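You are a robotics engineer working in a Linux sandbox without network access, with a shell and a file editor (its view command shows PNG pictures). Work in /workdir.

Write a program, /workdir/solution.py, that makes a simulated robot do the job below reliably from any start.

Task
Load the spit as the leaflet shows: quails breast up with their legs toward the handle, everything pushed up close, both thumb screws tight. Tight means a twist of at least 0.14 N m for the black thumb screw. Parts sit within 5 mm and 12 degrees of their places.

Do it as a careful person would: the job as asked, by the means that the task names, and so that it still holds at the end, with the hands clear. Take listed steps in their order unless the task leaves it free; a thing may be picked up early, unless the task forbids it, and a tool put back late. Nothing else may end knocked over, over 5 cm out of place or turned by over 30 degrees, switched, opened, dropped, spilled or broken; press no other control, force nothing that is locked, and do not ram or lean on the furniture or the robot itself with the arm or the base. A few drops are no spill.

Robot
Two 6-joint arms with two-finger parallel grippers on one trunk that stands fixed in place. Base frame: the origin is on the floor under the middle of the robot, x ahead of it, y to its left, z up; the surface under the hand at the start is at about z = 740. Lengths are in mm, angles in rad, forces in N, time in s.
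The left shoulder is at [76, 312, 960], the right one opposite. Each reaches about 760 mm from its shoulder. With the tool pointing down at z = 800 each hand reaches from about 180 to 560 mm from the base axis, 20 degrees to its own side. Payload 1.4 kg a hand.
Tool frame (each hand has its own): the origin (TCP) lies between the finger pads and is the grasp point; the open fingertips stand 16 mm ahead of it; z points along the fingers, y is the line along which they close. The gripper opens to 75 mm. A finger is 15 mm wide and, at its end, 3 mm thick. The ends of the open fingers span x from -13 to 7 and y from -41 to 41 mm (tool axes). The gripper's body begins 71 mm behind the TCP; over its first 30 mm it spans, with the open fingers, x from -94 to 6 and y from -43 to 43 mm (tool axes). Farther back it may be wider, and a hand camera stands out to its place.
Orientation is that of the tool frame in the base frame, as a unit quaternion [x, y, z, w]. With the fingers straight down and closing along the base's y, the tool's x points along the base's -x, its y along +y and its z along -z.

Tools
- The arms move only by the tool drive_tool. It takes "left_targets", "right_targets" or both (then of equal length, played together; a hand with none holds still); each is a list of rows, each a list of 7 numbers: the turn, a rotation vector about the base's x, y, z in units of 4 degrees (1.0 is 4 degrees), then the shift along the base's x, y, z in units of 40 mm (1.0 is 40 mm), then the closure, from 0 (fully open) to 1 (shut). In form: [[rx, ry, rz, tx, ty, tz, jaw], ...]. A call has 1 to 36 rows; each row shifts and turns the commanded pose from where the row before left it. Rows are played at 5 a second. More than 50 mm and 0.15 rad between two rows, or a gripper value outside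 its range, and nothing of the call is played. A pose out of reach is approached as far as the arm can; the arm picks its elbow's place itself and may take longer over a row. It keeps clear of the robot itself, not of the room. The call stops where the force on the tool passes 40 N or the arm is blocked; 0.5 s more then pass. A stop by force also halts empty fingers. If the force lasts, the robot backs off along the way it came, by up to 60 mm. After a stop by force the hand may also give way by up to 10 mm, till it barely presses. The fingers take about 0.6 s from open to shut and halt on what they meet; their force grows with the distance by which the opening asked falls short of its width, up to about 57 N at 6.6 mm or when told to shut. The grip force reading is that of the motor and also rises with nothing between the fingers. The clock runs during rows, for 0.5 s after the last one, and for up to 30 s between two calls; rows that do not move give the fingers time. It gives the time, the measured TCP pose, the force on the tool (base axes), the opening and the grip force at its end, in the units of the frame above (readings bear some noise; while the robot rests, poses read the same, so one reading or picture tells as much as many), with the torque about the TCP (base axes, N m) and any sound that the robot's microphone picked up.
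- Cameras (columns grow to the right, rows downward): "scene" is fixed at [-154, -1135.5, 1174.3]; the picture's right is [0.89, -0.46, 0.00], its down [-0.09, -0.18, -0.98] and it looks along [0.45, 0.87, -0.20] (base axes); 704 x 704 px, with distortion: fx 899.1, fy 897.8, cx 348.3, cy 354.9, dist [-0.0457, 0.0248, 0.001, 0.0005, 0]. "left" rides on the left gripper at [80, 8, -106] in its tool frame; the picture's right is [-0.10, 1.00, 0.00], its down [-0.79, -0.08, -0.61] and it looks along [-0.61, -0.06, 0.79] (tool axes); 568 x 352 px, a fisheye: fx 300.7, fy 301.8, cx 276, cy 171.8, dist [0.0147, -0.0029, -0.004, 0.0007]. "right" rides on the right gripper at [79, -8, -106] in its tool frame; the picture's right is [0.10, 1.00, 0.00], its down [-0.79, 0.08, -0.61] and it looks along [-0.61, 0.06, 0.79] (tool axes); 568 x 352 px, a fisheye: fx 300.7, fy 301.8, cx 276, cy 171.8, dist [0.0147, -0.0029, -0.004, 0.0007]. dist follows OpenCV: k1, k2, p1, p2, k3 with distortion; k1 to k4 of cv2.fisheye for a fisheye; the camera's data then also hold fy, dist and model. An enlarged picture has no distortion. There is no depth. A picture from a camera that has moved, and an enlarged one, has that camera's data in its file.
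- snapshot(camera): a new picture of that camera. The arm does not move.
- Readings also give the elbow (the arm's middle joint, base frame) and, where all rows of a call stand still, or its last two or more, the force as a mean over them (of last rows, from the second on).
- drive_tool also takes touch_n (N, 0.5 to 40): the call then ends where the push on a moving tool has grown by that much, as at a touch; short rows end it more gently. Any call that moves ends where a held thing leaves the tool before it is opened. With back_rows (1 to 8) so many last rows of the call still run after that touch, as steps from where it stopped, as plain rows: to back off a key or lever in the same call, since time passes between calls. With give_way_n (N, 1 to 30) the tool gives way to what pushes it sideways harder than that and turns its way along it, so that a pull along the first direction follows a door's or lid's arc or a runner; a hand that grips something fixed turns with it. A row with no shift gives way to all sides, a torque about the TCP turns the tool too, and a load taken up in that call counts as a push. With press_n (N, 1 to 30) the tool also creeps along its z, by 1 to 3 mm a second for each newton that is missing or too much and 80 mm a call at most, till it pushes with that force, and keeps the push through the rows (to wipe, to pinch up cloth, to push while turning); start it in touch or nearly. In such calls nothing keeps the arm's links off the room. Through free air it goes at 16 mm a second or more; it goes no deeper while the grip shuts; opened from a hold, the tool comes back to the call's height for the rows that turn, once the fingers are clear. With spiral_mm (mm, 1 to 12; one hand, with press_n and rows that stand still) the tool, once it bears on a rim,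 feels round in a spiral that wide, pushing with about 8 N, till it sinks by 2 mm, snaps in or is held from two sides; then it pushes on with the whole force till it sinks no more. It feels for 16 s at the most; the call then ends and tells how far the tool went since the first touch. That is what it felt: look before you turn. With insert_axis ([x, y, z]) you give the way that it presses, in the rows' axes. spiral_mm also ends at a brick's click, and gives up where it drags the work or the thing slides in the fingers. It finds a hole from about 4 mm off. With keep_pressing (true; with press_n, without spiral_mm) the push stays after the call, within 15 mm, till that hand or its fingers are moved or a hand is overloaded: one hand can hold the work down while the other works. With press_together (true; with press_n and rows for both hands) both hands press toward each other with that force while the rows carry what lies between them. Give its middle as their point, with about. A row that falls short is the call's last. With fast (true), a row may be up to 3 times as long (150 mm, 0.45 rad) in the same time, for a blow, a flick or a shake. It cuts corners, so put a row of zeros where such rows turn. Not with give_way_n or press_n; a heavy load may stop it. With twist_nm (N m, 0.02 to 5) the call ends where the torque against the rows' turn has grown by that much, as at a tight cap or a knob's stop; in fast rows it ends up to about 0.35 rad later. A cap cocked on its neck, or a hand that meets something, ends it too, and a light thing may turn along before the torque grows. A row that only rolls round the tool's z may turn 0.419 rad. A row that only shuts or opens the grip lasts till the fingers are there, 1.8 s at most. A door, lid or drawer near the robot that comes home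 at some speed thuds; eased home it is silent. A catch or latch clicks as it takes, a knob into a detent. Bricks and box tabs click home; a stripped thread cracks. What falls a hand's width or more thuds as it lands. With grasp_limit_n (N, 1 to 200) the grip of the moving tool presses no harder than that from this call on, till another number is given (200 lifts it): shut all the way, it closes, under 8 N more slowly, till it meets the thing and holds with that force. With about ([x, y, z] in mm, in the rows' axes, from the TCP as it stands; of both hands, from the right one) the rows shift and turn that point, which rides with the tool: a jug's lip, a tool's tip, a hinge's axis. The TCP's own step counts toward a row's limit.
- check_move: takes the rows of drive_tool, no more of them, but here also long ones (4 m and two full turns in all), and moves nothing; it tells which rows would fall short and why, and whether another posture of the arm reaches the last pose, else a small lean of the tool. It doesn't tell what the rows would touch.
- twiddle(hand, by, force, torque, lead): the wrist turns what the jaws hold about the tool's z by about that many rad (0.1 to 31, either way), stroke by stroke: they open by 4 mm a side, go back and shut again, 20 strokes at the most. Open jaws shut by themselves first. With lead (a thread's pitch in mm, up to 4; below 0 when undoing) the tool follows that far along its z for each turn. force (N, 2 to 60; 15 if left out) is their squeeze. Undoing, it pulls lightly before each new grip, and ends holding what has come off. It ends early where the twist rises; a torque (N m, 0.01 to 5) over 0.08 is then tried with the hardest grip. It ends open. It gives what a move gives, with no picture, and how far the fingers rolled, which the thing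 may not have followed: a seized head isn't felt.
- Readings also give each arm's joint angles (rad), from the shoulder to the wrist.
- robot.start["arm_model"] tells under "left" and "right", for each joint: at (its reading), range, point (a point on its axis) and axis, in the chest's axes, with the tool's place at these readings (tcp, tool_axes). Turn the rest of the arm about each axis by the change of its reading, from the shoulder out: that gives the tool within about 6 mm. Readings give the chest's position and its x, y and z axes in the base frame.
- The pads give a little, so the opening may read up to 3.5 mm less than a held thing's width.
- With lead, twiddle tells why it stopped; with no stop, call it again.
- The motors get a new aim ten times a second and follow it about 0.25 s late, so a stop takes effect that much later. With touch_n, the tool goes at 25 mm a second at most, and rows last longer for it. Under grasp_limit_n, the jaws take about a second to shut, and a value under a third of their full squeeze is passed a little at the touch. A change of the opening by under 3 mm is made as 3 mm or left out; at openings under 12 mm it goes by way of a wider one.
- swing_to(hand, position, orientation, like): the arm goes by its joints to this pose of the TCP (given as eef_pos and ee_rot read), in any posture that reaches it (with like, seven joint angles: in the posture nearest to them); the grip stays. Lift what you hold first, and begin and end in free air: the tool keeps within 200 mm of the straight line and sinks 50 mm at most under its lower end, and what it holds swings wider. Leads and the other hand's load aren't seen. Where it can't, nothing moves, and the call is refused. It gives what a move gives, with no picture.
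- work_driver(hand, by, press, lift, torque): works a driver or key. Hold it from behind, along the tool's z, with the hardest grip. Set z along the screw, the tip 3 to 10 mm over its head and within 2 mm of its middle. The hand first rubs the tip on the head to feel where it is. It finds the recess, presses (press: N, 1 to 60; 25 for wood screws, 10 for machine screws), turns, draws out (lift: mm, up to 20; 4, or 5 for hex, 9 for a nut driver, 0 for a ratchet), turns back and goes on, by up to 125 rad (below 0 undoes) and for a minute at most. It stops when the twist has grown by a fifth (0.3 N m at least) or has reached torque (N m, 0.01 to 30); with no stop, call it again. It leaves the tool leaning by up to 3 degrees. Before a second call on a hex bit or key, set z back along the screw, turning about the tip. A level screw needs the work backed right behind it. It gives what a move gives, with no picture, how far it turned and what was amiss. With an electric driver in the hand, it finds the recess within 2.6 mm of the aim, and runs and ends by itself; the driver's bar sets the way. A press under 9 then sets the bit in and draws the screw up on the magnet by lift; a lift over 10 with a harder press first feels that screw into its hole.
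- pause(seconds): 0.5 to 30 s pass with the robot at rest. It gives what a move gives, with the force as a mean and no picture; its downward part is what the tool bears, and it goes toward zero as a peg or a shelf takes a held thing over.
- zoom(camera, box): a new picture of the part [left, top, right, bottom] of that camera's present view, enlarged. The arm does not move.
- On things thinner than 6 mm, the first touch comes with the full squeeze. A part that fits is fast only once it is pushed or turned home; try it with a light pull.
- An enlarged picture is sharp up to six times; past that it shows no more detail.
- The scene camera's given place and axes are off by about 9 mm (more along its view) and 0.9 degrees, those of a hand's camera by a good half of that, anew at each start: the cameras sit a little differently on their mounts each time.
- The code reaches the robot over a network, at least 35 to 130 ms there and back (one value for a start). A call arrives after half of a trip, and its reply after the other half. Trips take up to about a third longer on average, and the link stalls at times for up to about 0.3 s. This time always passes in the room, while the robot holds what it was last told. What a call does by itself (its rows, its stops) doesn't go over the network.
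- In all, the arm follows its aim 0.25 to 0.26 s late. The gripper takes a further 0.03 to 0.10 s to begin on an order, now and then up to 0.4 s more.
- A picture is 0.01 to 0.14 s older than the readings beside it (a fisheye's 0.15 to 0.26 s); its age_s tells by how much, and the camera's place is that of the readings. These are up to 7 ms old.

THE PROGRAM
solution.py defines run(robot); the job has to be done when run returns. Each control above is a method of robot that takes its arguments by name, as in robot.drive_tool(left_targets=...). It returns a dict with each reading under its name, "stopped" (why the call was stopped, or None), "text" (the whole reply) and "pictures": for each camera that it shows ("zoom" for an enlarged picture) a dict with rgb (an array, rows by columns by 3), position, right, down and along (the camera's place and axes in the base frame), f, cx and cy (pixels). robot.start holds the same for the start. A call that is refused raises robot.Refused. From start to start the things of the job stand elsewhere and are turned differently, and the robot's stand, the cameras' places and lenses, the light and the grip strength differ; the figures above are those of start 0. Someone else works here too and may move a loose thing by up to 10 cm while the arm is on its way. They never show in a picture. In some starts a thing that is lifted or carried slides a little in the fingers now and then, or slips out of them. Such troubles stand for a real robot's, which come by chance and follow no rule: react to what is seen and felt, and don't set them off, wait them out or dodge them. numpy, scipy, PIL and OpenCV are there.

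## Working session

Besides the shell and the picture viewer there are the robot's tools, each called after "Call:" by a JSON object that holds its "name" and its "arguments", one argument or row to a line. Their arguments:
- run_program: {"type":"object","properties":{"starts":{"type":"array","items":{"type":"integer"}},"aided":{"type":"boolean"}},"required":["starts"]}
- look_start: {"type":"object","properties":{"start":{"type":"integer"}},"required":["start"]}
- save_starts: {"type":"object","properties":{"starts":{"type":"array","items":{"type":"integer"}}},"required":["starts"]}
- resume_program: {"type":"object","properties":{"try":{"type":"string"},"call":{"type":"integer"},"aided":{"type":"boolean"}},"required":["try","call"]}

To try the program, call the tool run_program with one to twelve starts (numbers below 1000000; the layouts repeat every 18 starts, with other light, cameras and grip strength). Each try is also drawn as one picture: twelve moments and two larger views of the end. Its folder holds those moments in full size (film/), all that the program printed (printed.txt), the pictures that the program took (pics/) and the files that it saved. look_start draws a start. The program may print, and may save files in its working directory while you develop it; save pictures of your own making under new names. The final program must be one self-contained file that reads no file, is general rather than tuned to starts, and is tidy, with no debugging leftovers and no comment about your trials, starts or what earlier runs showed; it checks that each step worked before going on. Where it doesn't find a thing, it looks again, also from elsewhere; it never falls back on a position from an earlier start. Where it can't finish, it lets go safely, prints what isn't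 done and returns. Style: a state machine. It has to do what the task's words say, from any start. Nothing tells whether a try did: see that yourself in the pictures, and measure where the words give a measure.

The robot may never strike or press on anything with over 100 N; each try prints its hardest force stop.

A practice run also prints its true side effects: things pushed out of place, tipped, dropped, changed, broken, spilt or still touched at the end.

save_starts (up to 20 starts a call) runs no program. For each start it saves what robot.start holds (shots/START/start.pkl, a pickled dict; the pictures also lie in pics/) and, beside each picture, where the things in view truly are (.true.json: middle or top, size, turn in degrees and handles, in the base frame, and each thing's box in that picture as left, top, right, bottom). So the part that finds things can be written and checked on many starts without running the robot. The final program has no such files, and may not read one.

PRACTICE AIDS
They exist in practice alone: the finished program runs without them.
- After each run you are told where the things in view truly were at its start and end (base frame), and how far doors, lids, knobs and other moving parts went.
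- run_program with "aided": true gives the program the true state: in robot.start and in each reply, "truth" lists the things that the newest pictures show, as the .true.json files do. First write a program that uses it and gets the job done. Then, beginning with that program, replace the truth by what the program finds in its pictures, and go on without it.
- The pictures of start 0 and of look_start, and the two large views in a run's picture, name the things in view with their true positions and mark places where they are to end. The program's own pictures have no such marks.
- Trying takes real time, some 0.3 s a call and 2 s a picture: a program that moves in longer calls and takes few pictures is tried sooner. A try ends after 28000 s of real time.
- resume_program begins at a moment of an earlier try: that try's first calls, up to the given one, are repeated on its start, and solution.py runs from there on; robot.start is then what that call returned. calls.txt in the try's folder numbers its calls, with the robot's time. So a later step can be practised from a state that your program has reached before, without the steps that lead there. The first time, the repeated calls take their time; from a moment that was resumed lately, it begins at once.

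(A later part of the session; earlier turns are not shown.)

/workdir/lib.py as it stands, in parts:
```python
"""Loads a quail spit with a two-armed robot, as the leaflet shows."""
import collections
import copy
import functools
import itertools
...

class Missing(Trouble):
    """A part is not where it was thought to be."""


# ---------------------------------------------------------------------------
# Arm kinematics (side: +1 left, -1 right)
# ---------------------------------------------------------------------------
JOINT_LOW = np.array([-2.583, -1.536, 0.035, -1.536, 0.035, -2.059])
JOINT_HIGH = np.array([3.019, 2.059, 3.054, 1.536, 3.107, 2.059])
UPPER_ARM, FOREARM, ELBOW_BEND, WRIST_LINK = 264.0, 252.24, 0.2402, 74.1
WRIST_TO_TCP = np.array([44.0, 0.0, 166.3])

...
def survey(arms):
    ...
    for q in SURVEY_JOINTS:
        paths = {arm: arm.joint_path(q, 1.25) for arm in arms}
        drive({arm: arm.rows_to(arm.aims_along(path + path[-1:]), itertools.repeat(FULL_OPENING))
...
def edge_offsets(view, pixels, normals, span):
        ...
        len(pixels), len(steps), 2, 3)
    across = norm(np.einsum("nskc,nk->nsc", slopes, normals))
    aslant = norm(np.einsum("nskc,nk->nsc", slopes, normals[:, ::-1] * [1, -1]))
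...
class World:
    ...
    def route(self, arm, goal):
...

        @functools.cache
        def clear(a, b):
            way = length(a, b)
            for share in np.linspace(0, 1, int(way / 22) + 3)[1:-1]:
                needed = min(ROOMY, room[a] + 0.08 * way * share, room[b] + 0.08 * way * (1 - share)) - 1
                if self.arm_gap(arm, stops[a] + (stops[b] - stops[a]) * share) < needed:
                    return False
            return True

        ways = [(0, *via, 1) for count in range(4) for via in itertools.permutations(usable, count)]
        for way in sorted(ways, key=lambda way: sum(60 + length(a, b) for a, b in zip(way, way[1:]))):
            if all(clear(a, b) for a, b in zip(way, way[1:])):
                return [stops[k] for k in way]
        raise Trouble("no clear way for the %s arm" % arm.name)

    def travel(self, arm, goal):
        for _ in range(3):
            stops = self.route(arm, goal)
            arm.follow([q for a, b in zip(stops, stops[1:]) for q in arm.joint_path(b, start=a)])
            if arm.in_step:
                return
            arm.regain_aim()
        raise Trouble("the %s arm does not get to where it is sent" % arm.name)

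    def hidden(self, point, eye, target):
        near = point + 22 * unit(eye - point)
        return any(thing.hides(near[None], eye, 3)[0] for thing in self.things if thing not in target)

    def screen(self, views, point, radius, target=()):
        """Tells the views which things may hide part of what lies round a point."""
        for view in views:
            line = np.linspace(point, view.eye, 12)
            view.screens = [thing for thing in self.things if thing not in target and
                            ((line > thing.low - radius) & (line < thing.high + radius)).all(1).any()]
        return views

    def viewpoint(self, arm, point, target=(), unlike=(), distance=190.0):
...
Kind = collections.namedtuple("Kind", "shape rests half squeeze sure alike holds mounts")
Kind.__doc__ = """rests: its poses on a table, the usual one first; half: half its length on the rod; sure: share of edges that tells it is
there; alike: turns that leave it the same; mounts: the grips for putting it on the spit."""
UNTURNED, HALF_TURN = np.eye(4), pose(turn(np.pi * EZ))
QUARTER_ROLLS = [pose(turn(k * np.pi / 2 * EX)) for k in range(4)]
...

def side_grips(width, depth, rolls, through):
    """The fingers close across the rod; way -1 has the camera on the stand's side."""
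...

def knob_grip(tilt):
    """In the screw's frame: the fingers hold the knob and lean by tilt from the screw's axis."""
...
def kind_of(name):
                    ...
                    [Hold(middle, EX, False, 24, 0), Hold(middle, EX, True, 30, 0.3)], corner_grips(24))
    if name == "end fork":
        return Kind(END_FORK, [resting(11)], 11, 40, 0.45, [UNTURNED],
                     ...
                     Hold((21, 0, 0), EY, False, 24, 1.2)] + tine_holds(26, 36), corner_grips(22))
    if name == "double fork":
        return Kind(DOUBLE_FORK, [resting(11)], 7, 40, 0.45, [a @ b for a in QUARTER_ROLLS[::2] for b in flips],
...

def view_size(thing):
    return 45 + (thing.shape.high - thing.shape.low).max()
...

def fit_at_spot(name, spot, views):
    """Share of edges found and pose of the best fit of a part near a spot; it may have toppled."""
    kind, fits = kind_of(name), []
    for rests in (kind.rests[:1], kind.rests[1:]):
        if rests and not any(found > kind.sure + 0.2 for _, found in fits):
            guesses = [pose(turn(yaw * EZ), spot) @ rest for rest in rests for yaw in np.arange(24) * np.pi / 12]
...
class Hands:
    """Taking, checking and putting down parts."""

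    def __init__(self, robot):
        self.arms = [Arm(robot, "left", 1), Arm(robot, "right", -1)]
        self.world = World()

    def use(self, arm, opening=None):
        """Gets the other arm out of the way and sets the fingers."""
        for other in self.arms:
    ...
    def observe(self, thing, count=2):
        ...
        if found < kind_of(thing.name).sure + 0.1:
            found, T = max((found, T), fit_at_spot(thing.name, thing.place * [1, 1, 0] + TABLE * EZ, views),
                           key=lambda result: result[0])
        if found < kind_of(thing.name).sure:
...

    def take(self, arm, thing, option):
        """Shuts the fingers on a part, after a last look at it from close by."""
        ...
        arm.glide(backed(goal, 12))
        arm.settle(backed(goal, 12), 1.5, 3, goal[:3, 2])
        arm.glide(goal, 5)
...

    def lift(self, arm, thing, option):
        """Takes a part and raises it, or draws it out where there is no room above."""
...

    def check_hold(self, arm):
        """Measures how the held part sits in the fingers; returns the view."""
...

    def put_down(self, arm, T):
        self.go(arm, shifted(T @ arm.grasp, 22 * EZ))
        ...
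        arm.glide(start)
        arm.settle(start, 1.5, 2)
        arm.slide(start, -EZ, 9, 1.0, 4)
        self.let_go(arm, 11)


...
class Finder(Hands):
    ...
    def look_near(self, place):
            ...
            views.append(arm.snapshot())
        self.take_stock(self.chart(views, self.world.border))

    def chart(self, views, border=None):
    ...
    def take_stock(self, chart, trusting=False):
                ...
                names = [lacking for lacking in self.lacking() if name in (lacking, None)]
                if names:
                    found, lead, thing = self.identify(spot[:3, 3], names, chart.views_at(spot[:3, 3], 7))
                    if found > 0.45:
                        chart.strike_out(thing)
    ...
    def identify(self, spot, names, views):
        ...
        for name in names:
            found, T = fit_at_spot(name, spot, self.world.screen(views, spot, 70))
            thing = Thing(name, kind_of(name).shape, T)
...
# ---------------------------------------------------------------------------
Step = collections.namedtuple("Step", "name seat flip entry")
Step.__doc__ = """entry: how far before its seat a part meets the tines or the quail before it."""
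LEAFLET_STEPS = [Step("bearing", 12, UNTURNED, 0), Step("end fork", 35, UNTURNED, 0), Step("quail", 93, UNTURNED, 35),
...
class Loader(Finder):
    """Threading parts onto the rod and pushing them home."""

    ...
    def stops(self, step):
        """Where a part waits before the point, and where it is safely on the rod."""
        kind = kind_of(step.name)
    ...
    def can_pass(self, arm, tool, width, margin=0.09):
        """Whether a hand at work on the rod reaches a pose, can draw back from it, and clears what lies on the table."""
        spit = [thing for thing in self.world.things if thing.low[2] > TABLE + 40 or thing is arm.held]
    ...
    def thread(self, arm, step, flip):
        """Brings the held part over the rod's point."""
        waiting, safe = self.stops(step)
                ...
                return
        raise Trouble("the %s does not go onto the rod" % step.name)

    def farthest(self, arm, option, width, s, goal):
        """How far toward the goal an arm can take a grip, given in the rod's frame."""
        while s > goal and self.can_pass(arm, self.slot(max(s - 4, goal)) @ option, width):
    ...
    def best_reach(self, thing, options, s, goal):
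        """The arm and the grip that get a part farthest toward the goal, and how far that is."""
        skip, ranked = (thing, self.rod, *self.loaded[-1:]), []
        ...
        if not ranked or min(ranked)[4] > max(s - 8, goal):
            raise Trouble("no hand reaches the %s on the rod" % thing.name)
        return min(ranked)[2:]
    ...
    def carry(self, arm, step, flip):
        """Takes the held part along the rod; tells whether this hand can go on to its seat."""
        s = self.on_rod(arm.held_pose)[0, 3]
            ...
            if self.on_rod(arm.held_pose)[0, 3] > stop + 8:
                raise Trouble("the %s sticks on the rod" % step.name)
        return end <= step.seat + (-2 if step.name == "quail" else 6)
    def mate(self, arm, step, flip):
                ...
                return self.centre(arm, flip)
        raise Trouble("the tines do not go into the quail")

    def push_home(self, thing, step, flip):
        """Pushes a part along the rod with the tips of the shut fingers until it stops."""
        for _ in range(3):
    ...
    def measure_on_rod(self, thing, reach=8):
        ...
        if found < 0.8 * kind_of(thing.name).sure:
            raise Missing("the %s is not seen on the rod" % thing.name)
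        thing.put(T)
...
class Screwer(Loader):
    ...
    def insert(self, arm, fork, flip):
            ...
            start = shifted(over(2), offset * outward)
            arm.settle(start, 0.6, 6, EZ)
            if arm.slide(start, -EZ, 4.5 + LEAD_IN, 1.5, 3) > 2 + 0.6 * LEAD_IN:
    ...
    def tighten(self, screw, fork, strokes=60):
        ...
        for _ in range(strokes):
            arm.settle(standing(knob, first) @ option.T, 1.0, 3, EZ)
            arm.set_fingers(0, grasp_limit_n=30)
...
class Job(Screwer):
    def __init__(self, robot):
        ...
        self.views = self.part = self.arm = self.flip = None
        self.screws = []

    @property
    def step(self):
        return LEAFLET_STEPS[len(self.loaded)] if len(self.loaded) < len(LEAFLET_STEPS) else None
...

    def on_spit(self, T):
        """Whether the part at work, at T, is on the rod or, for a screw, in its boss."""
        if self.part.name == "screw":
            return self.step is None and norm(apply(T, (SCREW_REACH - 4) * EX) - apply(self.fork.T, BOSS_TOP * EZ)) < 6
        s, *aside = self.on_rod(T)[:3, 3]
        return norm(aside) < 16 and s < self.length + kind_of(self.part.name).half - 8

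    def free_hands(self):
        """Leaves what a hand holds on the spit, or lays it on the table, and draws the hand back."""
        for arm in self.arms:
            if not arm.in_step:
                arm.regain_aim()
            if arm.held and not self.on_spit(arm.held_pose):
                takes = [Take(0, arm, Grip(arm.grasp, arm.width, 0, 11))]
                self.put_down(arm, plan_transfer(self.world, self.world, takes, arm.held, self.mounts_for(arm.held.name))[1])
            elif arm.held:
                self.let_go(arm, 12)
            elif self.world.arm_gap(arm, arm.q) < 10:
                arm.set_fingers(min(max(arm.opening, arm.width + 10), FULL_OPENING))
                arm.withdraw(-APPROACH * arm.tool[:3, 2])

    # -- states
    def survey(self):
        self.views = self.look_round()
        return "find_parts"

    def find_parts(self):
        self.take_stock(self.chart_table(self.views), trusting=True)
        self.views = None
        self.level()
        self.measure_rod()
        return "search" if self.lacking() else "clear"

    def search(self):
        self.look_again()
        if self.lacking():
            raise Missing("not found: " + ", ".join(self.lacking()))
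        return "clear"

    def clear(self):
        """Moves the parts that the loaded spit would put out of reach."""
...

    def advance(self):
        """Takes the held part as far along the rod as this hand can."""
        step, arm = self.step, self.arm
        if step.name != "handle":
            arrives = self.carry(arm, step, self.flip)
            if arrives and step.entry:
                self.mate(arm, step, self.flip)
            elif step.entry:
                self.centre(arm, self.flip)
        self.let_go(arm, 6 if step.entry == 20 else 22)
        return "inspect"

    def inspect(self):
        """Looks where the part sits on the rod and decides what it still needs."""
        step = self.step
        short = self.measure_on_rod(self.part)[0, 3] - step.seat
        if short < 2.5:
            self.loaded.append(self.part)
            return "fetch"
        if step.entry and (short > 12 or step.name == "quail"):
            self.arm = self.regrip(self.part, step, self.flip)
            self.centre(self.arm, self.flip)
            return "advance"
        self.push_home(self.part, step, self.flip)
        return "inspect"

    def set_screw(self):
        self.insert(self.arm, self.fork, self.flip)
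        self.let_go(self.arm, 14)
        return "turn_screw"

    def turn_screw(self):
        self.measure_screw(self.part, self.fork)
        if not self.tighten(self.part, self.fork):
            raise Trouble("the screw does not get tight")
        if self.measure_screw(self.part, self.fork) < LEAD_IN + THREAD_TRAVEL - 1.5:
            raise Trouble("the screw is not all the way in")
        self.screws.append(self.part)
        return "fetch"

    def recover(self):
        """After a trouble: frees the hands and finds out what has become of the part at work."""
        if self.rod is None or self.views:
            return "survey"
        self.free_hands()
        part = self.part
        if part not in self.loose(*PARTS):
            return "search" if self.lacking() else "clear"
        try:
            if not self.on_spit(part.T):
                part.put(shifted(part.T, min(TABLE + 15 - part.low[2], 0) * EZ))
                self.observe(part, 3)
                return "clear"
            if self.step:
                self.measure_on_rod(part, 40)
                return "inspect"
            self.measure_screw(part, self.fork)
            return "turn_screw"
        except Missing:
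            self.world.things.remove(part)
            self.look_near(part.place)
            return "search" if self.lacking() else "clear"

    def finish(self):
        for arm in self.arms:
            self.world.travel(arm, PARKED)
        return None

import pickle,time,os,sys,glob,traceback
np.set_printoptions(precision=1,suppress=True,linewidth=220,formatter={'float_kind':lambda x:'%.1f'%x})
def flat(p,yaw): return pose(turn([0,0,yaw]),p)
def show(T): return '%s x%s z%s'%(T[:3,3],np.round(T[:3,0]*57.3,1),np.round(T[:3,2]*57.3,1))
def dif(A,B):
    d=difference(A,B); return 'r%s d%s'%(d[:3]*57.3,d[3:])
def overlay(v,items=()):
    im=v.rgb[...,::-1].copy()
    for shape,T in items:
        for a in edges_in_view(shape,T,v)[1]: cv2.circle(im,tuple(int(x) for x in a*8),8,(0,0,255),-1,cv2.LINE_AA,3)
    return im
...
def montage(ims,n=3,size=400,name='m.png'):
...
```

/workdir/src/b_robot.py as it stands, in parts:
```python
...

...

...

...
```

```bash
cd /workdir && python3 - <<'E'
from e import *
# ---- arm
sub("self.read(self.robot.pause(seconds=0.8))","self.read(self.robot.pause(seconds=0.5))")
sub("norm(steps[:, :3]).sum() / 0.10, norm(steps[:, 3:]).sum() / 32, np.abs(goal - start).max() / 0.12)","norm(steps[:, :3]).sum() / 0.12, norm(steps[:, 3:]).sum() / 39, np.abs(goal - start).max() / 0.15)")
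sub("arm.joint_path(q, 1.25)","arm.joint_path(q)")
sub("def joint_path(self, goal, speed=1.0, start=None):","def joint_path(self, goal, start=None):")
sub("for s in eased(rows / speed)]","for s in eased(rows)]")
sub("        self.held, self.grasp, self.held_width = None, None, 0.0\n","        self.held, self.grasp, self.held_width, self.unladen_lag = None, None, 0.0, self.lag.copy()\n")
cut("    def settle(self, goal","        for attempt in range(tries + 1)",'''    def settle(self, goal, tolerance=1.0, tries=6, loose=()):
        """Works the tool onto a pose, moving as few joints as will do, since each one sticks and slips.

        Along the directions in loose the place matters little. Returns the miss that is left."""
        weights = np.diag([90.0, 90.0, 90.0, 1.0, 1.0, 1.0])
        for direction in loose:
            weights[3:, 3:] -= 0.75 * np.outer(direction, direction)
''')
cut("    def slide(self, start","    def withdraw",'''    def slide(self, start, direction, distance, limit, step=10.0, free=0.0):
        """Moves the tool along a line from the pose start, pushing with at most limit N. Returns how far it got.

        Up to the distance free nothing is expected in the way."""
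        force, stuck = 0.0, False
        done = (self.tool[:3, 3] - start[:3, 3]) @ direction
        while done < distance - 1.2:
            ahead = min(done + (3 if stuck else np.clip(free - done, step, 70)), distance)
            self.follow(self.straight_path(shifted(start, ahead * direction), np.clip((ahead - done) / 3, 5, 20)),
                        load=np.r_[0, 0, 0, force * direction])
            before, done = done, (self.tool[:3, 3] - start[:3, 3]) @ direction
            stuck = done - before < 0.3 * (ahead - before)
            if not self.in_step:
                self.regain_aim()
                break
            if stuck and force >= limit:
                break
            force = np.clip(force + (0.5 * limit if stuck else 0.15 * (ahead - done)), 0, limit)
        if force > 1:
            self.follow([self.q], load=np.zeros(6))
        return done

    def relax(self):
        """Takes the strain out of the joints, so that the hand stays put when it lets go."""
        self.strain, self.taut = np.zeros(6), np.zeros(6)
        drive({self: self.rows_to([self.motors + np.clip(self.lag.mean(0), -0.008, 0.008)], [self.opening])})

''')
sub("arm.settle(backed(goal, 12), 1.5, 3, goal[:3, 2])","arm.settle(backed(goal, 12), 1.5, 3, [goal[:3, 2]])")
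sub("arm.settle(start, 0.6, 6, EZ)","arm.settle(start, 0.6, 6, [EZ])")
sub("@ option.T, 1.0, 3, EZ)","@ option.T, 1.0, 3, [EZ])")

# ---- parts
cut('Kind.__doc__','UNTURNED, HALF_TURN','''Kind.__doc__ = """rests: its poses on a table, the usual one first; half: half its length on the rod; sure: the share
of its edges that tells it is there; alike: turns that leave it the same; mounts: grips for putting it on the spit."""
''')
cut("def side_grips","def knob_grip",'''def side_grips(width, depth, rolls, through, spare=18.0):
    """The fingers close across the rod; way -1 has the camera on the stand's side."""
    return [grip(turn(roll * EX) @ EY * -way, turn(roll * EX) @ turn(lean * EY) @ -EZ, depth, width,
                 min(roll, 0.8) + abs(lean) + 0.1 * way, through)._replace(spare=spare)
            for way in (1, -1) for roll in rolls for lean in (0.0, 0.3, -0.3, 0.6)]


def fingertips(name):
    """Shut fingers that push on the back of a part with their tips."""
    options = []
    for option in corner_grips(0):
        T = backed(shifted(option.T, (kind_of(name).half + 3.2) * EX), -9 if name == "handle" else 0)
        options.append(option._replace(T=turned(T, -0.22 * T[:3, 0], apply(T, (0, 0, 16))), spare=0))
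    return options


''')
cut("@functools.cache\ndef kind_of","def view_size",'''@functools.cache
def kind_of(name):
    middle, flips, square_turn = (0, 0, 0), (UNTURNED, HALF_TURN), np.pi / 2
    if name == "bearing":
        return Kind(BEARING, [resting(15), resting(12, square_turn * EY)], 12, 30, 0.45,
                    [a @ b for a in QUARTER_ROLLS for b in flips],
                    [Hold(middle, EX, False, 24, 0), Hold(middle, EX, True, 30, 0.3)], corner_grips(24))
    if name == "end fork":
        return Kind(END_FORK, [resting(11), resting(14, square_turn * EX), resting(14, -square_turn * EX),
                               resting(11, -square_turn * EY), pose(turn(0.42 * EY) @ turn(np.pi * EX), 22 * EZ)],
                    11, 40, 0.45, [UNTURNED],
                    [Hold(middle, EY, False, 28, 0), Hold(middle, EX, False, 22, 0.2), Hold((0, 0, 17), EZ, True, 14, 0.8),
                     Hold((21, 0, 0), EY, False, 24, 1.2)] + tine_holds(26, 36), corner_grips(22))
    if name == "double fork":
        return Kind(DOUBLE_FORK, [resting(11), resting(14, square_turn * EX)], 7, 40, 0.45,
                    [a @ b for a in QUARTER_ROLLS[::2] for b in flips],
                    [Hold(middle, EY, False, 28, 0), Hold(middle, EX, False, 14, 0.2)] +
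                    [Hold((x, 0, 0), EY, False, 24, 1.2) for x in (-19, 19)] + tine_holds(-32, -22, 22, 32),
                    corner_grips(14))
    if name == "handle":
        return Kind(HANDLE, [resting(13.3), resting(13.3, np.pi / 4 * EX)], 50, 50, 0.35, QUARTER_ROLLS,
                    [Hold((x, 0, 0), EX, True, 27, abs(x) / 35) for x in (0, -20, 20, -38, 38)],
                    side_grips(27, 7, (0.0, np.pi / 4, square_turn), (8, 0, 0)))
    if name == "quail":
        return Kind(QUAIL, [resting(21.5), resting(27, square_turn * EX), resting(27, -square_turn * EX),
                            resting(31, np.pi * EX)], 47, 16, 0.38, [UNTURNED],
                    [Hold((-6, 0, 1), EY, False, 54, 0), Hold((-6, 0, 5), EX, True, 54, 1.0)],
                    side_grips(56, 13, (0.0, 0.2, 0.35), (-4, 0, 4)) + side_grips(56, 7, (0.42,), (-4, 0, 5), 14) +
                    side_grips(56, 13, (0.55, 0.7, 0.85), (4, 0, 4)))
    return Kind(SCREW, [resting(12.3), resting(13.8, 0.35 * EY), resting(34, square_turn * EY),
                        resting(7, -square_turn * EY)], 0, 40, 0.45, [pose(turn(k * np.pi / 6 * EX)) for k in range(12)],
                [Hold(middle, EX, True, 24.5, 0), Hold(middle, EX, False, 14, 0.8), Hold((18, 0, 0), EX, True, 11, 0.8)],
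                [knob_grip(tilt) for tilt in (0.3, 0.55, 0.8, 0.95, 1.1)])


''')
sub('''def fit_at_spot(name, spot, views):
    """Share of edges found and pose of the best fit of a part near a spot; it may have toppled."""
    kind, fits = kind_of(name), []
    for rests in (kind.rests[:1], kind.rests[1:]):
''','''def fit_at_spot(name, spot, views, toppled):
    """Share of edges found and pose of the best fit of a part near a spot; if toppled, it may lie any way up."""
    kind, fits = kind_of(name), []
    for rests in (kind.rests[:1], kind.rests[1:] if toppled else []):
''')

# ---- hands
sub("        self.world = World()\n\n    def use","        self.world = World()\n        self.upset = {\"screw\"}\n\n    def use")
sub('''    """Taking, checking and putting down parts."""''','''    """Taking, checking and putting down parts. upset: the kinds of part that may lie any way up."""''')
sub('''fit_at_spot(thing.name, thing.place * [1, 1, 0] + TABLE * EZ, views),
''','''fit_at_spot(thing.name, np.r_[thing.place[:2], TABLE], views, True),
''')
cut("    def take(self, arm, thing, option):","    def lift(self",'''    def take(self, arm, thing, option, look=True):
        """Shuts the fingers on a part, after a last look at it from close by."""
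        kind, T = kind_of(thing.name), thing.T
        self.use(arm, min(option.width + option.spare, FULL_OPENING))
        self.go(arm, backed(T @ option.T, APPROACH))
        if look:
            views = self.world.screen([arm.zoom(thing.place, view_size(thing))], thing.place, 50, [thing])
            T, found = locate(thing.name, swung(T, EZ, (0, -0.08, 0.08)), grid([6, 6, 0], 1.0), views,
                              (0.02, 0.01, 0.05, 1.5, 1.5, 1))
            if found < 0.85 * kind.sure:
                raise Missing("the %s is not where it was" % thing.name)
        goal = T @ option.T
        arm.glide(backed(goal, 12))
        arm.settle(backed(goal, 12), 1.8, 2, [goal[:3, 2]])
        arm.glide(goal, 5)
        arm.settle(goal, 1.2, 3)
        grasp = inverse(T) @ arm.tool
        arm.set_fingers(0, grasp_limit_n=kind.squeeze)
        if abs(arm.width + 1 - option.width) > 2 + 0.14 * option.width:
            raise Missing("the fingers did not get hold of the %s" % thing.name)
        arm.held, arm.grasp, arm.held_width, arm.unladen_lag = thing, grasp, arm.width, arm.lag.copy()

''')
cut("    def check_hold(self, arm):","    def put_down",'''    def check_hold(self, arm, may_pivot=True):
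        """Measures how the held part sits in the fingers; returns the view."""
        thing, kind = arm.held, kind_of(arm.held.name)
        place = arm.held_pose[:3, 3]
        views = self.world.screen([arm.zoom(place, view_size(thing) + 25)], place, 50, [thing, *self.world.named("rod")])
        tool, soft = arm.tool, thing.name == "quail"
        tips = apply(tool, (0, 0, 8))
        guesses = swung(arm.held_pose, tool[:3, 2], (0, -0.1, 0.1, -0.2, 0.2) if soft else (0,), tips)
        spread = (0.03, 0.04, 0.06, 2, 2, 1.5) if soft else (0.05, 0.05, 0.05, 1.5, 1.5, 1.5)
        T, found = locate(thing.name, guesses, grid([4, 6, 0] if soft else [2, 0, 2], 1.0) @ tool[:3, :3].T, views, spread)
        if found < kind.sure + 0.1:
            axis, angles = (tool[:3, 1], np.arange(-4, 5) * 0.1) if may_pivot else (T[:3, 0], np.arange(-2, 3) * 0.15)
            guesses = [T for guess in guesses for T in swung(guess, axis, angles, tips)]
            wider = locate(thing.name, guesses, grid([9, 3, 6], 1.5) @ tool[:3, :3].T, views, spread)
            T, found = wider if wider[1] > found + 0.06 else (T, found)
        if found < 0.6 * kind.sure:
            raise Trouble("the %s does not sit in the fingers as it should" % thing.name)
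        arm.grasp = inverse(T) @ tool
        return views[0]

    def let_go(self, arm, spare):
        """Opens the fingers, at first only so far that the part settles between them, and draws the hand back."""
        thing, width = arm.held, arm.width
        arm.relax()
        thing.put(arm.held_pose)
        arm.held, arm.lag = None, arm.unladen_lag
        if spare > 10:
            arm.set_fingers(width + 4.5)
        arm.set_fingers(min(width + spare, FULL_OPENING))
        arm.withdraw(-35 * arm.tool[:3, 2])

''')
sub("        self.let_go(arm, 11)\n","        self.let_go(arm, 10)\n")
sub("arm.settle(start, 1.5, 2)\n        arm.slide(start, -EZ, 9, 1.0, 4)","arm.settle(start, 2.0, 1)\n        arm.slide(start, -EZ, 9, 1.0, 5)")

# ---- finding
sub("        self.take_stock(self.chart(views, self.world.border))\n","        chart = self.chart(views, self.world.border)\n        chart.open *= norm(chart.places - place[:2]) < 170\n        self.take_stock(chart, trusting=True)\n")
sub('''                if names:
                    found, lead, thing = self.identify(spot[:3, 3], names, chart.views_at(spot[:3, 3], 7))
''','''                near = chart.views_at(spot[:3, 3], 7)
                if names and len(near) > 2:
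                    found, lead, thing = self.identify(spot[:3, 3], names, near)
''')
sub("fit_at_spot(name, spot, self.world.screen(views, spot, 70))","fit_at_spot(name, spot, self.world.screen(views, spot, 70), name in self.upset)")
E
cat > src/k_rod.py <<'E'


# ---------------------------------------------------------------------------
# Working along the rod (s: mm from the collar)
# ---------------------------------------------------------------------------
Step = collections.namedtuple("Step", "name seat flip entry")
Step.__doc__ = """entry: how far before its seat a part meets the tines or the quail before it."""
LEAFLET_STEPS = [Step("bearing", 12, UNTURNED, 0), Step("end fork", 35, UNTURNED, 0), Step("quail", 93, UNTURNED, 35),
                 Step("double fork", 147, UNTURNED, 20), Step("quail", 201, UNTURNED, 35),
                 Step("double fork", 255, UNTURNED, 20), Step("quail", 309, UNTURNED, 35),
                 Step("end fork", 367, HALF_TURN, 20), Step("handle", 428, UNTURNED, 0)]
QUAIL_REAR_WALLS, QUAIL_SAG, TIPPED = 29.0, 1.5, 0.2


class Loader(Finder):
    """Threading parts onto the rod and pushing them home."""

    def __init__(self, robot):
        super().__init__(robot)
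        self.loaded = []

    @property
    def along(self):
        return self.rod.T[:3, 0]

    def slot(self, s, aside=0.0, height=0.0):
        return self.rod.T @ pose(None, (s, aside, height))

    def on_rod(self, T):
        return inverse(self.rod.T) @ T

    def station(self, T):
        return self.on_rod(T)[0, 3]

    def roll(self, T):
        return np.arcsin(self.on_rod(T)[2, 1])

    def across_sight(self, eye):
        return unit(np.cross(eye - self.rod.place, self.along))

    def rod_error(self, view, s, covers):
        """How far across the line of sight a view shows the rod from its known place."""
        stations = np.arange(max(s - 130, 2), min(s + 130, self.length - POINT_LENGTH), 1.5)
        across, shifts = self.across_sight(view.eye), np.arange(-22, 23) * 0.25
        eye, scores, lines = apply(inverse(self.rod.T), view.eye), -0.004 * shifts ** 2, 0
        for corner in square(0, 4, 4):
            points = apply(self.rod.T, stations[:, None] * EX + corner)
            keep = view.shows(view.project(points), 4) & ((eye * corner).max() > 20)
            for thing in covers:
                keep[keep] = ~thing.hides(points[keep], view.eye, 1.5)
            if keep.sum() >= 7:
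                pixels = view.project(points[keep, None] + shifts[:, None] * across)
                normals = unit(view.project(points[keep] + self.along) - view.project(points[keep]))[:, ::-1] * [1, -1]
                slopes = sample(view.slopes(max(0.9, 0.3 * view.scale(points[keep].mean(0)))), pixels)
                strength = norm(np.einsum("nskc,nk->nsc", slopes.reshape(*pixels.shape, 3), normals))
                crest = strength / np.maximum(cv2.dilate(strength, np.ones((1, 7), np.uint8)), 1e-6)
                scores += (crest ** 2 * strength ** 2 / (strength ** 2 + FAINT_EDGE ** 2)).mean(0)
                lines += 1
        return across * shifts[scores.argmax()] * (lines > 1 and scores.max() > 0.45 * lines)

    def sight(self, arm, threaded):
        """Measures where the held part is against the rod, and takes the difference into the grasp."""
        view = self.check_hold(arm, may_pivot=not threaded)
        T = arm.held_pose
        T = shifted(T, -self.rod_error(view, self.station(T), self.loaded + [Thing("", arm.held.shape, T)]))
        if threaded:
            inward = np.cross(self.along, self.across_sight(view.eye))
            T = shifted(T, inward * (-0.8 * QUAIL_SAG - self.on_rod(T)[2, 3]) / inward[2])
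        arm.grasp = inverse(T) @ arm.tool

    def anchor(self, arm):
        """Takes into the grasp that the rod runs through the middle of the held part."""
        T = arm.held_pose
        arm.grasp = inverse(pose(T[:3, :3], self.slot(self.station(T))[:3, 3])) @ arm.tool

    def stops(self, step):
        """Where a part waits before the point, and where it is safely on the rod."""
        lead = -apply(step.flip, kind_of(step.name).shape.corners)[:, 0].min()
        return self.length + lead + 22, max(self.length - 32, step.seat)

    def can_pass(self, arm, tool, width, name, margin=0.09):
        """Whether a hand at work on the rod reaches a pose, can draw back from it, and clears what lies on the table."""
        ignored = [thing for thing in self.world.things if thing.low[2] > TABLE + 40 or thing is arm.held or
                   (name == "handle" and thing.name in PARTS)]
        return all(arm.reach(backed(tool, back), margin) is not None for back in (0, 25)) and \
            self.world.gap(hand_at(tool, width + 8), ignored, 5.0) > 2.5

    def rod_mounts(self, step):
        kind, mounts = kind_of(step.name), []
        waiting, safe = self.stops(step)
        for arm, option in itertools.product(self.arms, kind.mounts):
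            if all(self.can_pass(arm, self.slot(s) @ option.T, option.width, step.name, 0.1)
                   for s in np.linspace(waiting, safe - 8, 4)):
                flips = [step.flip @ alike for alike in kind.alike]
                mounts += [Mount(arm, option._replace(T=inverse(flip) @ option.T), flip) for flip in flips]
        return mounts

    def thread(self, arm, step, flip):
        """Brings the held part over the rod's point."""
        waiting, safe = self.stops(step)
        mouth = self.length + kind_of(step.name).half
        self.go(arm, self.slot(waiting) @ flip @ arm.grasp)
        for lift, roll in ((0, 0), (2.5, 0.1), (-2.5, -0.1)):
            arm.glide(self.slot(mouth + 9) @ flip @ arm.grasp)
            self.sight(arm, False)
            start = self.slot(mouth + 5, 0, lift) @ pose(turn(roll * EX)) @ flip @ arm.grasp
            arm.glide(start, 5)
            arm.settle(start, 1.3, 4, [self.along])
            if arm.slide(start, -self.along, 28, 4, 10) > 24:
                arm.slide(self.slot(mouth - 23) @ flip @ arm.grasp, -self.along, mouth - 23 - safe, 6, 25)
                if self.station(arm.held_pose) < safe + 15:
                    return
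        raise Trouble("the %s does not go onto the rod" % step.name)

    def farthest(self, arm, option, width, name, s, goal):
        """How far toward the goal an arm can take a grip, given in the rod's frame."""
        while s > goal and self.can_pass(arm, self.slot(max(s - 4, goal)) @ option, width, name):
            s -= 4
        return max(s, goal)

    def best_reach(self, thing, options, s, goal):
        """The arm and the grip that get a part farthest toward the goal, and how far that is."""
        skip, ranked = [self.rod, thing] + self.loaded, []
        for arm, option in itertools.product(self.arms, options):
            cost = grip_cost(self.world, arm, self.slot(s), option, skip)
            if np.isfinite(cost):
                end = self.farthest(arm, option.T, option.width, thing.name, s, goal)
                if self.world.gap(hand_at(self.slot(end) @ option.T, option.width + 8), skip, 3.0) > 2:
                    ranked.append((cost + 0.04 * (end - goal) + (end > goal), len(ranked), arm, option, end))
        if not ranked or min(ranked)[4] > max(s - 8, goal):
            raise Trouble("no hand reaches the %s on the rod" % thing.name)
        return min(ranked)[2:]

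    def regrip(self, thing, step, flip):
        """Takes hold of a part that is on the rod; returns the arm."""
        seen, s, soft = thing.T, self.station(thing.T), step.name == "quail"
        arm, option, _ = self.best_reach(thing, kind_of(step.name).mounts, s, min(s, step.seat - 6))
        option = option._replace(T=inverse(flip) @ option.T)
        thing.put(self.slot(s, *self.on_rod(seen)[1:3, 3] * soft) @ flip)
        self.take(arm, thing, option, look=False)
        if soft:
            arm.grasp = inverse(seen) @ arm.tool
            self.sight(arm, True)
        else:
            arm.grasp = option.T
        return arm

    def upright(self, arm, flip):
        """The held part's turn in the rod's frame, set straight; a quail that has tipped keeps its roll."""
        roll = self.roll(arm.held_pose)
        return pose(turn(roll * EX)) if arm.held.name == "quail" and abs(roll) > TIPPED else flip

    def carry(self, arm, step, flip):
        """Takes the held part along the rod; tells whether this hand can go on to its seat."""
        soft, s = step.name == "quail", self.station(arm.held_pose)
        if not soft:
            self.anchor(arm)
        elif abs(self.roll(arm.held_pose)) > TIPPED:
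            return False
        end = self.farthest(arm, flip @ arm.grasp, arm.width, step.name, s, step.seat - 6)
        stop = max(end, step.seat + (step.entry + 8 if step.entry else -6 if step.name == "handle" else 16))
        if s > stop + 3:
            arm.slide(self.slot(s, 0, -QUAIL_SAG * soft) @ flip @ arm.grasp, -self.along, s - stop, 6, free=s - step.seat)
            if self.station(arm.held_pose) > max(stop + 10, s - 10) and step.name != "handle":
                raise Trouble("the %s sticks on the rod" % step.name)
        return end <= step.seat + (-2 if soft else 6)

    def tines_aside(self, distance):
        """How far to the side the last part loaded points, at a distance behind its middle."""
        T = self.on_rod(self.loaded[-1].T)
        return T[1, 3] * (self.loaded[-1].name == "quail") + distance * T[1, 0] / T[0, 0]

    def spike(self, arm, step):
        """Pushes the held quail onto the tines before it and up to its seat, feeling to both sides if need be."""
        first, aside = step.seat + step.entry + 6, 0.0
        if self.station(arm.held_pose) > first - 16:
            for offset in (0, 2.2, -2.2, 4.4, -4.4, 1.1, -1.1, 6.6, -6.6):
                aim = self.slot(first, self.tines_aside(44) + offset, -QUAIL_SAG)
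                arm.glide(aim @ arm.grasp, 6)
                if offset in (0, 4.4, 1.1):
                    self.sight(arm, True)
                arm.settle(aim @ arm.grasp, 0.9, 4, [self.along, EZ])
                if arm.slide(aim @ arm.grasp, -self.along, 22, 3, 11) > 18:
                    aside = 0.5 * offset
                    break
            else:
                raise Trouble("the tines do not go into the quail")
        arm.grasp = pose(None, -aside * EY * 0 + aside * EY) @ arm.grasp
        s = self.station(arm.held_pose)
        arm.slide(self.slot(s, 0, -QUAIL_SAG) @ arm.grasp, -self.along, s - step.seat + 8, 4, 12)

    def stab(self, arm, step, flip):
        """Pushes the held fork's tines into the quail before it, as far as the finger between them allows."""
        first = step.seat + step.entry + 6
        for offset in (0, 2, -2, 4, -4, 1, -1):
            pointing = pose(turn(-np.clip((self.tines_aside(QUAIL_REAR_WALLS) + offset) / 42, -0.12, 0.12) * EZ - 0.015 * EY))
            self.anchor(arm)
            arm.glide(self.slot(first) @ pointing @ flip @ arm.grasp, 6)
            self.anchor(arm)
            start = self.slot(first) @ pointing @ flip @ arm.grasp
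            arm.settle(start, 0.9, 4, self.rod.T[:3, :3].T)
            self.anchor(arm)
            start = self.slot(first) @ pointing @ flip @ arm.grasp
            if arm.slide(start, -self.along, first - step.seat - 7, 3, 10) > first - step.seat - 12:
                return
        raise Trouble("the tines do not go into the quail")

    def leave_on_rod(self, arm, flip, seated):
        """Lets go of a part on the rod. A quail tips unless it is first set down on the rod's middle."""
        soft = arm.held.name == "quail"
        if soft:
            arm.glide(shifted(arm.tool, -2.5 * EZ), 3, load=np.r_[np.zeros(5), -1.0])
            if not seated:
                self.sight(arm, True)
            s, _, height = self.on_rod(arm.held_pose)[:3, 3]
            goal = self.slot(s, -0.8 * arm.tool[:3, 2] @ self.rod.T[:3, 1], height) @ self.upright(arm, flip) @ arm.grasp
            if norm(difference(goal, arm.tool)[3:]) > 3:
                arm.glide(goal, 4)
            arm.settle(goal, 1.2, 3, [self.along])
        self.let_go(arm, 22 if soft else 6 if seated else 10)

    def push_home(self, thing, step, flip, force):
        """Pushes a part along the rod with the tips of the shut fingers until it stops."""
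        for _ in range(3):
            s = self.station(thing.T) + 8
            arm, option, end = self.best_reach(thing, fingertips(step.name), s, step.seat - 9)
            start = self.slot(s) @ option.T
            self.use(arm, 0)
            self.go(arm, backed(start, 25))
            arm.glide(start, 8)
            arm.settle(start, 1.5, 3, [self.along])
            got = arm.slide(start, -self.along, s - end, force, 12, free=s - step.seat - 3)
            thing.put(self.slot(s - got) @ flip)
            arm.withdraw(7 * self.along - 4 * arm.tool[:3, 2])
            arm.withdraw(-25 * arm.tool[:3, 2])
            if got < s - end - 3 or end < step.seat - 4:
                return

    def measure_on_rod(self, things, reach=8):
        """Looks at neighbouring parts on the rod; the last of them may be reach mm from where it is thought to be."""
        ends = [self.station(things[0].T) - kind_of(things[0].name).half,
                self.station(things[-1].T) + kind_of(things[-1].name).half]
        middle, size = self.slot(np.mean(ends))[:3, 3], ends[1] - ends[0] + 60 + 2 * reach
        covers = list(dict.fromkeys(self.loaded + things))
        views = self.close_views(middle, size, 2, covers + [self.rod])
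        for view in views:
            view.T = shifted(view.T, -self.rod_error(view, np.mean(ends), covers))
        for thing in things[::-1]:
            soft, seen = thing.name == "quail", self.on_rod(thing.T)
            flip = max((a @ b for a in (UNTURNED, HALF_TURN) for b in QUARTER_ROLLS), key=lambda T: np.trace(T.T @ seen))
            guesses = [self.slot(seen[0, 3], -15 * roll * soft, -QUAIL_SAG * soft) @ pose(turn(yaw * EZ) @ turn(roll * EX)) @ flip
                       for yaw in (0, -0.08, 0.08) for roll in ((0, -0.4, 0.4) if soft else (0,))]
            self.world.screen(views, thing.place, view_size(thing) / 2, [thing] + [self.rod] * soft)
            T, found = locate(thing.name, guesses, grid([reach, 4 * soft, 0], 1.0) @ self.rod.T[:3, :3].T, views,
                              (0.1, 0.02, 0.07, 4, 3 if soft else 0.5, 1 if soft else 0.5))
            if found < 0.75 * kind_of(thing.name).sure:
                raise Missing("the %s is not seen on the rod" % thing.name)
            thing.put(T)

    def sits_level(self, thing):
        T = self.on_rod(thing.T)
        return thing.name != "quail" or (abs(self.roll(thing.T)) < TIPPED and abs(T[1, 3]) < 3.8 and abs(T[1, 0]) < 0.14)
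E
```

```text
(no output)
```

```bash
cd /workdir && python3 - <<'E'
from e import *
sub("pose(None, -aside * EY * 0 + aside * EY) @ arm.grasp","pose(None, aside * EY) @ arm.grasp")
sub('''            if self.station(arm.held_pose) > max(stop + 10, s - 10) and step.name != "handle":
                raise Trouble("the %s sticks on the rod" % step.name)
        return end <= step.seat + (-2 if soft else 6)
''','''        return end <= step.seat + (-2 if soft else 6) and self.station(arm.held_pose) < stop + 10
''')
sub('''        option = option._replace(T=inverse(flip) @ option.T)
        thing.put(''','''        option = option._replace(T=inverse(flip) @ option.T, spare=18 if soft or s > step.seat + 22 else 9)
        thing.put(''')
cut("    def on_spit(self, T):","    # -- states",'''    def on_spit(self, T):
        """Whether the part at work, at T, is on the rod or, for a screw, in its boss."""
        if self.part.name == "screw":
            return self.step is None and norm(apply(T, (SCREW_REACH - 4) * EX) - apply(self.fork.T, BOSS_TOP * EZ)) < 3.5
        s, *aside = self.on_rod(T)[:3, 3]
        return norm(aside) < 16 and s < self.length - 8

    def free_hands(self):
        """Leaves what a hand holds on the spit, or lays it on the table, and draws the hand back."""
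        for arm in self.arms:
            if not arm.in_step:
                arm.regain_aim()
            if arm.held and self.on_spit(arm.held_pose):
                self.let_go(arm, 12)
            elif arm.held:
                s, *aside = self.on_rod(arm.held_pose)[:3, 3]
                arm.withdraw(max(self.length + 70 - s, 1) * self.along if norm(aside) < 16 else 12 * EZ)
                takes = [Take(0, arm, Grip(arm.grasp, arm.width, 0, 11))]
                self.put_down(arm, plan_transfer(self.world, self.world, takes, arm.held, self.mounts_for(arm.held.name))[1])
            elif self.world.arm_gap(arm, arm.q) < 10:
                arm.set_fingers(min(max(arm.opening, arm.width + 10), FULL_OPENING))
                arm.withdraw(-APPROACH * arm.tool[:3, 2])

    def set_level(self, quail):
        """Sets a loaded quail back on the middle of the rod."""
        self.arm = self.regrip(quail, LEAFLET_STEPS[self.loaded.index(quail)], UNTURNED)
        self.leave_on_rod(self.arm, UNTURNED, False)

    def count(self, what, limit):
        """Counts how often something is tried at the present step."""
        key = what, len(self.loaded), len(self.screws)
        self.counts[key] += 1
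        if self.counts[key] > limit:
            raise Stuck("too many tries to " + what)
        return self.counts[key]

    def enter(self, state):
        """Runs one state and returns the next."""
        try:
            try:
                return getattr(self, state)()
            except (Trouble, self.robot.Refused) as trouble:
                print("Trouble in state %s: %s" % (state, trouble))
                self.count("recover", 8)
                return "recover"
        except Stuck as reason:
            print("Giving up:", reason)
            return "give_up"

''')
sub('''        self.screws = []

    @property
    def step''','''        self.robot, self.screws, self.counts = robot, [], collections.Counter()

    @property
    def step''')
sub('''class Missing(Trouble):
    """A part is not where it was thought to be."""
''','''class Missing(Trouble):
    """A part is not where it was thought to be."""


class Dropped(Missing):
    """A part has left the fingers."""


class Stuck(Exception):
    """There is no point in trying on."""
''')
sub('raise Missing("the %s has slipped','raise Dropped("the %s has slipped')
sub('''                self.count("recover", 8)
''','''                if isinstance(trouble, Dropped):
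                    self.upset.add(self.part.name)
                self.count("recover", 8)
''')
cut("    def advance(self):","    def set_screw",'''    def advance(self):
        """Takes the held part as far along the rod as this hand can."""
        step, arm = self.step, self.arm
        arrives = self.carry(arm, step, self.flip)
        if arrives and step.name == "quail":
            self.spike(arm, step)
        elif arrives and step.entry:
            self.stab(arm, step, self.flip)
        self.leave_on_rod(arm, self.flip, arrives)
        if step.name in ("quail", "handle"):
            return "inspect"
        return "change_hands" if step.entry and not arrives else "push"

    def change_hands(self):
        self.count("take the part along the rod", 7)
        self.arm = self.regrip(self.part, self.step, self.flip)
        return "advance"

    def push(self):
        self.push_home(self.part, self.step, self.flip, min(5 * self.count("push the part home", 6), 25))
        return "inspect"

    def inspect(self):
        """Looks where the part sits on the rod and decides what it still needs."""
        step, part = self.step, self.part
        before = self.loaded[-1:] if self.station(part.T) < step.seat + 50 else []
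        self.measure_on_rod(before + [part])
        short = self.station(part.T) - step.seat
        if before:
            short -= self.station(before[0].T) - LEAFLET_STEPS[len(self.loaded) - 1].seat
        if before and not self.sits_level(before[0]):
            self.count("level the quail", 4)
            self.set_level(before[0])
            return "inspect"
        if short < 1.7 + 0.6 * self.count("seat the part", 12) and self.sits_level(part):
            self.loaded.append(part)
            return "fetch" if self.step else "review"
        return "change_hands" if step.name == "quail" or (step.entry and short > 12) else "push"

    def review(self):
        """Before the screws lock the forks: do all the quails still sit level?"""
        for quail in self.loaded[6:1:-2]:
            self.measure_on_rod([quail], 4)
            while not self.sits_level(quail):
                self.count("level the quail", 6)
                self.set_level(quail)
                self.measure_on_rod([quail], 4)
        return "fetch"

''')
cut("    def recover(self):",None,'''    def recover(self):
        """After a trouble: frees the hands and finds out what has become of the part at work."""
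        if self.rod is None or self.views:
            return "survey"
        self.free_hands()
        part = self.part
        if part not in self.loose(*PARTS):
            return "search" if self.lacking() else "review" if part in self.loaded[8:] else "clear"
        try:
            if not self.on_spit(part.T):
                part.put(shifted(part.T, min(TABLE + 15 - part.low[2], 0) * EZ))
                self.observe(part, 3)
                return "clear"
            if self.step:
                self.measure_on_rod([part], 30)
                return "inspect"
            self.measure_screw(part, self.fork)
            return "turn_screw"
        except Missing:
            self.world.things.remove(part)
            self.look_near(part.place)
            return "search" if self.lacking() else "clear"

    def give_up(self):
        for attempt in (self.free_hands, self.lower_and_open, self.finish):
            with contextlib.suppress(Trouble, self.robot.Refused):
                attempt()
        left = [step.name for step in LEAFLET_STEPS[len(self.loaded):]] + ["thumb screw"] * (2 - len(self.screws))
        print("Not done:", ", ".join(left) or "drawing the hands back")

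    def lower_and_open(self):
        for arm in self.arms:
            if arm.held:
                arm.slide(arm.tool, -EZ, arm.tool[2, 3] - TABLE, 2.0)
                self.let_go(arm, 12)

    def finish(self):
        for arm in self.arms:
            self.world.travel(arm, PARKED)


def run(robot):
    job, state = Job(robot), "survey"
    while state:
        state = job.enter(state)
''')
sub("import collections\n","import collections\nimport contextlib\n")
E
cat > t6.py <<'E'
from layouts import *
job=job_at(1118.4)
for f in sorted(glob.glob('runs/043_start7/f0*check_hold*.pkl')+glob.glob('runs/043_start7/f0*measure_on*.pkl')):
    D=fitcase(f); s=job.station(D['T'])
    if abs(job.on_rod(D['T'])[1,3])>20: continue
    sh=kind_of(D['name']).shape
    cov=[t for t in job.loaded if job.station(t.T)<s-5]+[Thing('',sh,D['T'])]
    print(f[16:],'%.0f'%s,[job.on_rod(shifted(job.rod.T,job.rod_error(v,s,cov)))[:3,3].round(1)[1:] for v in D['views']],job.on_rod(D['T'])[1:3,3],D['truth'])
E
./build.sh exp9.py; python3 t6.py | head -40
```

```text
f0326_check_hold_be.pkl 468 [array([0.5, 0.6])] [-0.5 -0.6] TRUE [539, -128, 819] y90 t0
f0346_measure_on_rod_be.pkl 384 [array([0., 0.]), array([0., 0.])] [-0.6 -0.3] TRUE [540, -44, 819] y90 t0
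f0390_measure_on_rod_be.pkl 14 [array([0., 0.]), array([0., 0.])] [-0.1 -0.2] TRUE [540, 327, 819] y88 t0
f0445_check_hold_en.pkl 467 [array([-0.3, -0.4])] [ 0.7 -0.2] TRUE [540, -144, 826] y-90 t1
f0472_measure_on_rod_en.pkl 337 [array([0., 0.]), array([0., 0.])] [-0.1  0.8] TRUE [540, -13, 824] y-90 t0
f0511_measure_on_rod_en.pkl 37 [array([0., 0.]), array([0., 0.])] [ 0.  -0.2] TRUE [540, 287, 824] y-92 t0
f0536_check_hold_qu.pkl 506 [array([0.5, 0. ])] [ 0.6 -8.7] TRUE [540, -165, 820] y-90 t18
f0554_check_hold_qu.pkl 415 [array([0.5, 0. ])] [-1.5 -2. ] TRUE [538, -71, 826] y-90 t1
f0568_measure_on_rod_qu.pkl 410 [array([0., 0.]), array([0., 0.])] [ 0.7 -2.4] TRUE [540, -72, 824] y-90 t0
f0577_check_hold_qu.pkl 414 [array([-1.1, -0.6])] [ 2.5 -2.9] TRUE [544, -71, 824] y-88 t3
f0596_check_hold_qu.pkl 134 [array([-0.8, -0.6])] [-6.  -2.2] TRUE [536, 209, 825] y-89 t4
f0617_check_hold_qu.pkl 92 [array([0.2, 0.1])] [-1.4 -0.8] TRUE [539, 247, 826] y-91 t4
f0631_measure_on_rod_qu.pkl 93 [array([0., 0.]), array([0., 0.])] [ 4.3 -1.5] TRUE [546, 246, 824] y-88 t20
f0690_check_hold_do.pkl 462 [array([-0.1, -0.2])] [ 1.3 -0.5] TRUE [542, -122, 819] y90 t3
f0705_check_hold_do.pkl 336 [array([0.5, 0.8])] [0.9 1.3] TRUE [540, 3, 820] y90 t3
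f0715_measure_on_rod_do.pkl 340 [array([0., 0.]), array([0., 0.])] [0.1 2. ] TRUE [540, 3, 819] y89 t0
f0728_check_hold_do.pkl 339 [array([-0.1, -0.2])] [-12.    0.1] TRUE [540, 2, 819] y91 t0
f0735_check_hold_do.pkl 336 [array([-0., -1.])] [-8.5 -2.9] TRUE [540, 2, 820] y90 t9
f0753_check_hold_do.pkl 194 [array([-0. , -1.5])] [-7.4 -0.8] TRUE [540, 144, 820] y83 t3
f0766_check_hold_do.pkl 193 [array([-0., -1.])] [-5.5 -1. ] TRUE [540, 145, 820] y83 t2
f0779_check_hold_do.pkl 189 [array([-0. , -1.7])] [-4.6 -2.1] TRUE [540, 148, 820] y85 t3
f0792_check_hold_do.pkl 188 [array([-0. , -1.7])] [-2. -2.] TRUE [540, 149, 820] y83 t3
f0806_check_hold_do.pkl 184 [array([-0. , -0.7])] [-3.4 -1.1] TRUE [540, 153, 820] y87 t4
f0826_measure_on_rod_do.pkl 173 [array([0., 0.]), array([-0.5, -0. ])] [-2.8 -1.7] TRUE [540, 167, 819] y83 t0
f0833_measure_on_rod_do.pkl 173 [array([0.5, 0. ]), array([0., 0.])] [-2.2 -1.6] TRUE [540, 167, 819] y83 t0
f0846_check_hold_do.pkl 172 [array([0.1, 0.2])] [-2.7 -5.7] TRUE [540, 169, 819] y84 t1
f0853_check_hold_do.pkl 171 [array([-0. , -0.2])] [-0.6 -3.3] TRUE [540, 169, 820] y90 t9
f0862_check_hold_do.pkl 173 [array([0. , 0.5])] [ 0.4 -1.2] TRUE [540, 169, 820] y87 t5
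f0875_check_hold_do.pkl 172 [array([0., 0.])] [ 1.  -0.4] TRUE [540, 170, 820] y85 t1
f0888_check_hold_do.pkl 174 [array([-0. , -0.7])] [ 0.2 -0.4] TRUE [540, 168, 821] y86 t0
f0897_check_hold_do.pkl 175 [array([-0. , -0.2])] [ 0.2 -0.1] TRUE [540, 168, 820] y85 t3
f0911_check_hold_do.pkl 174 [array([0., 0.])] [0.9 1. ] TRUE [539, 168, 821] y90 t1
```

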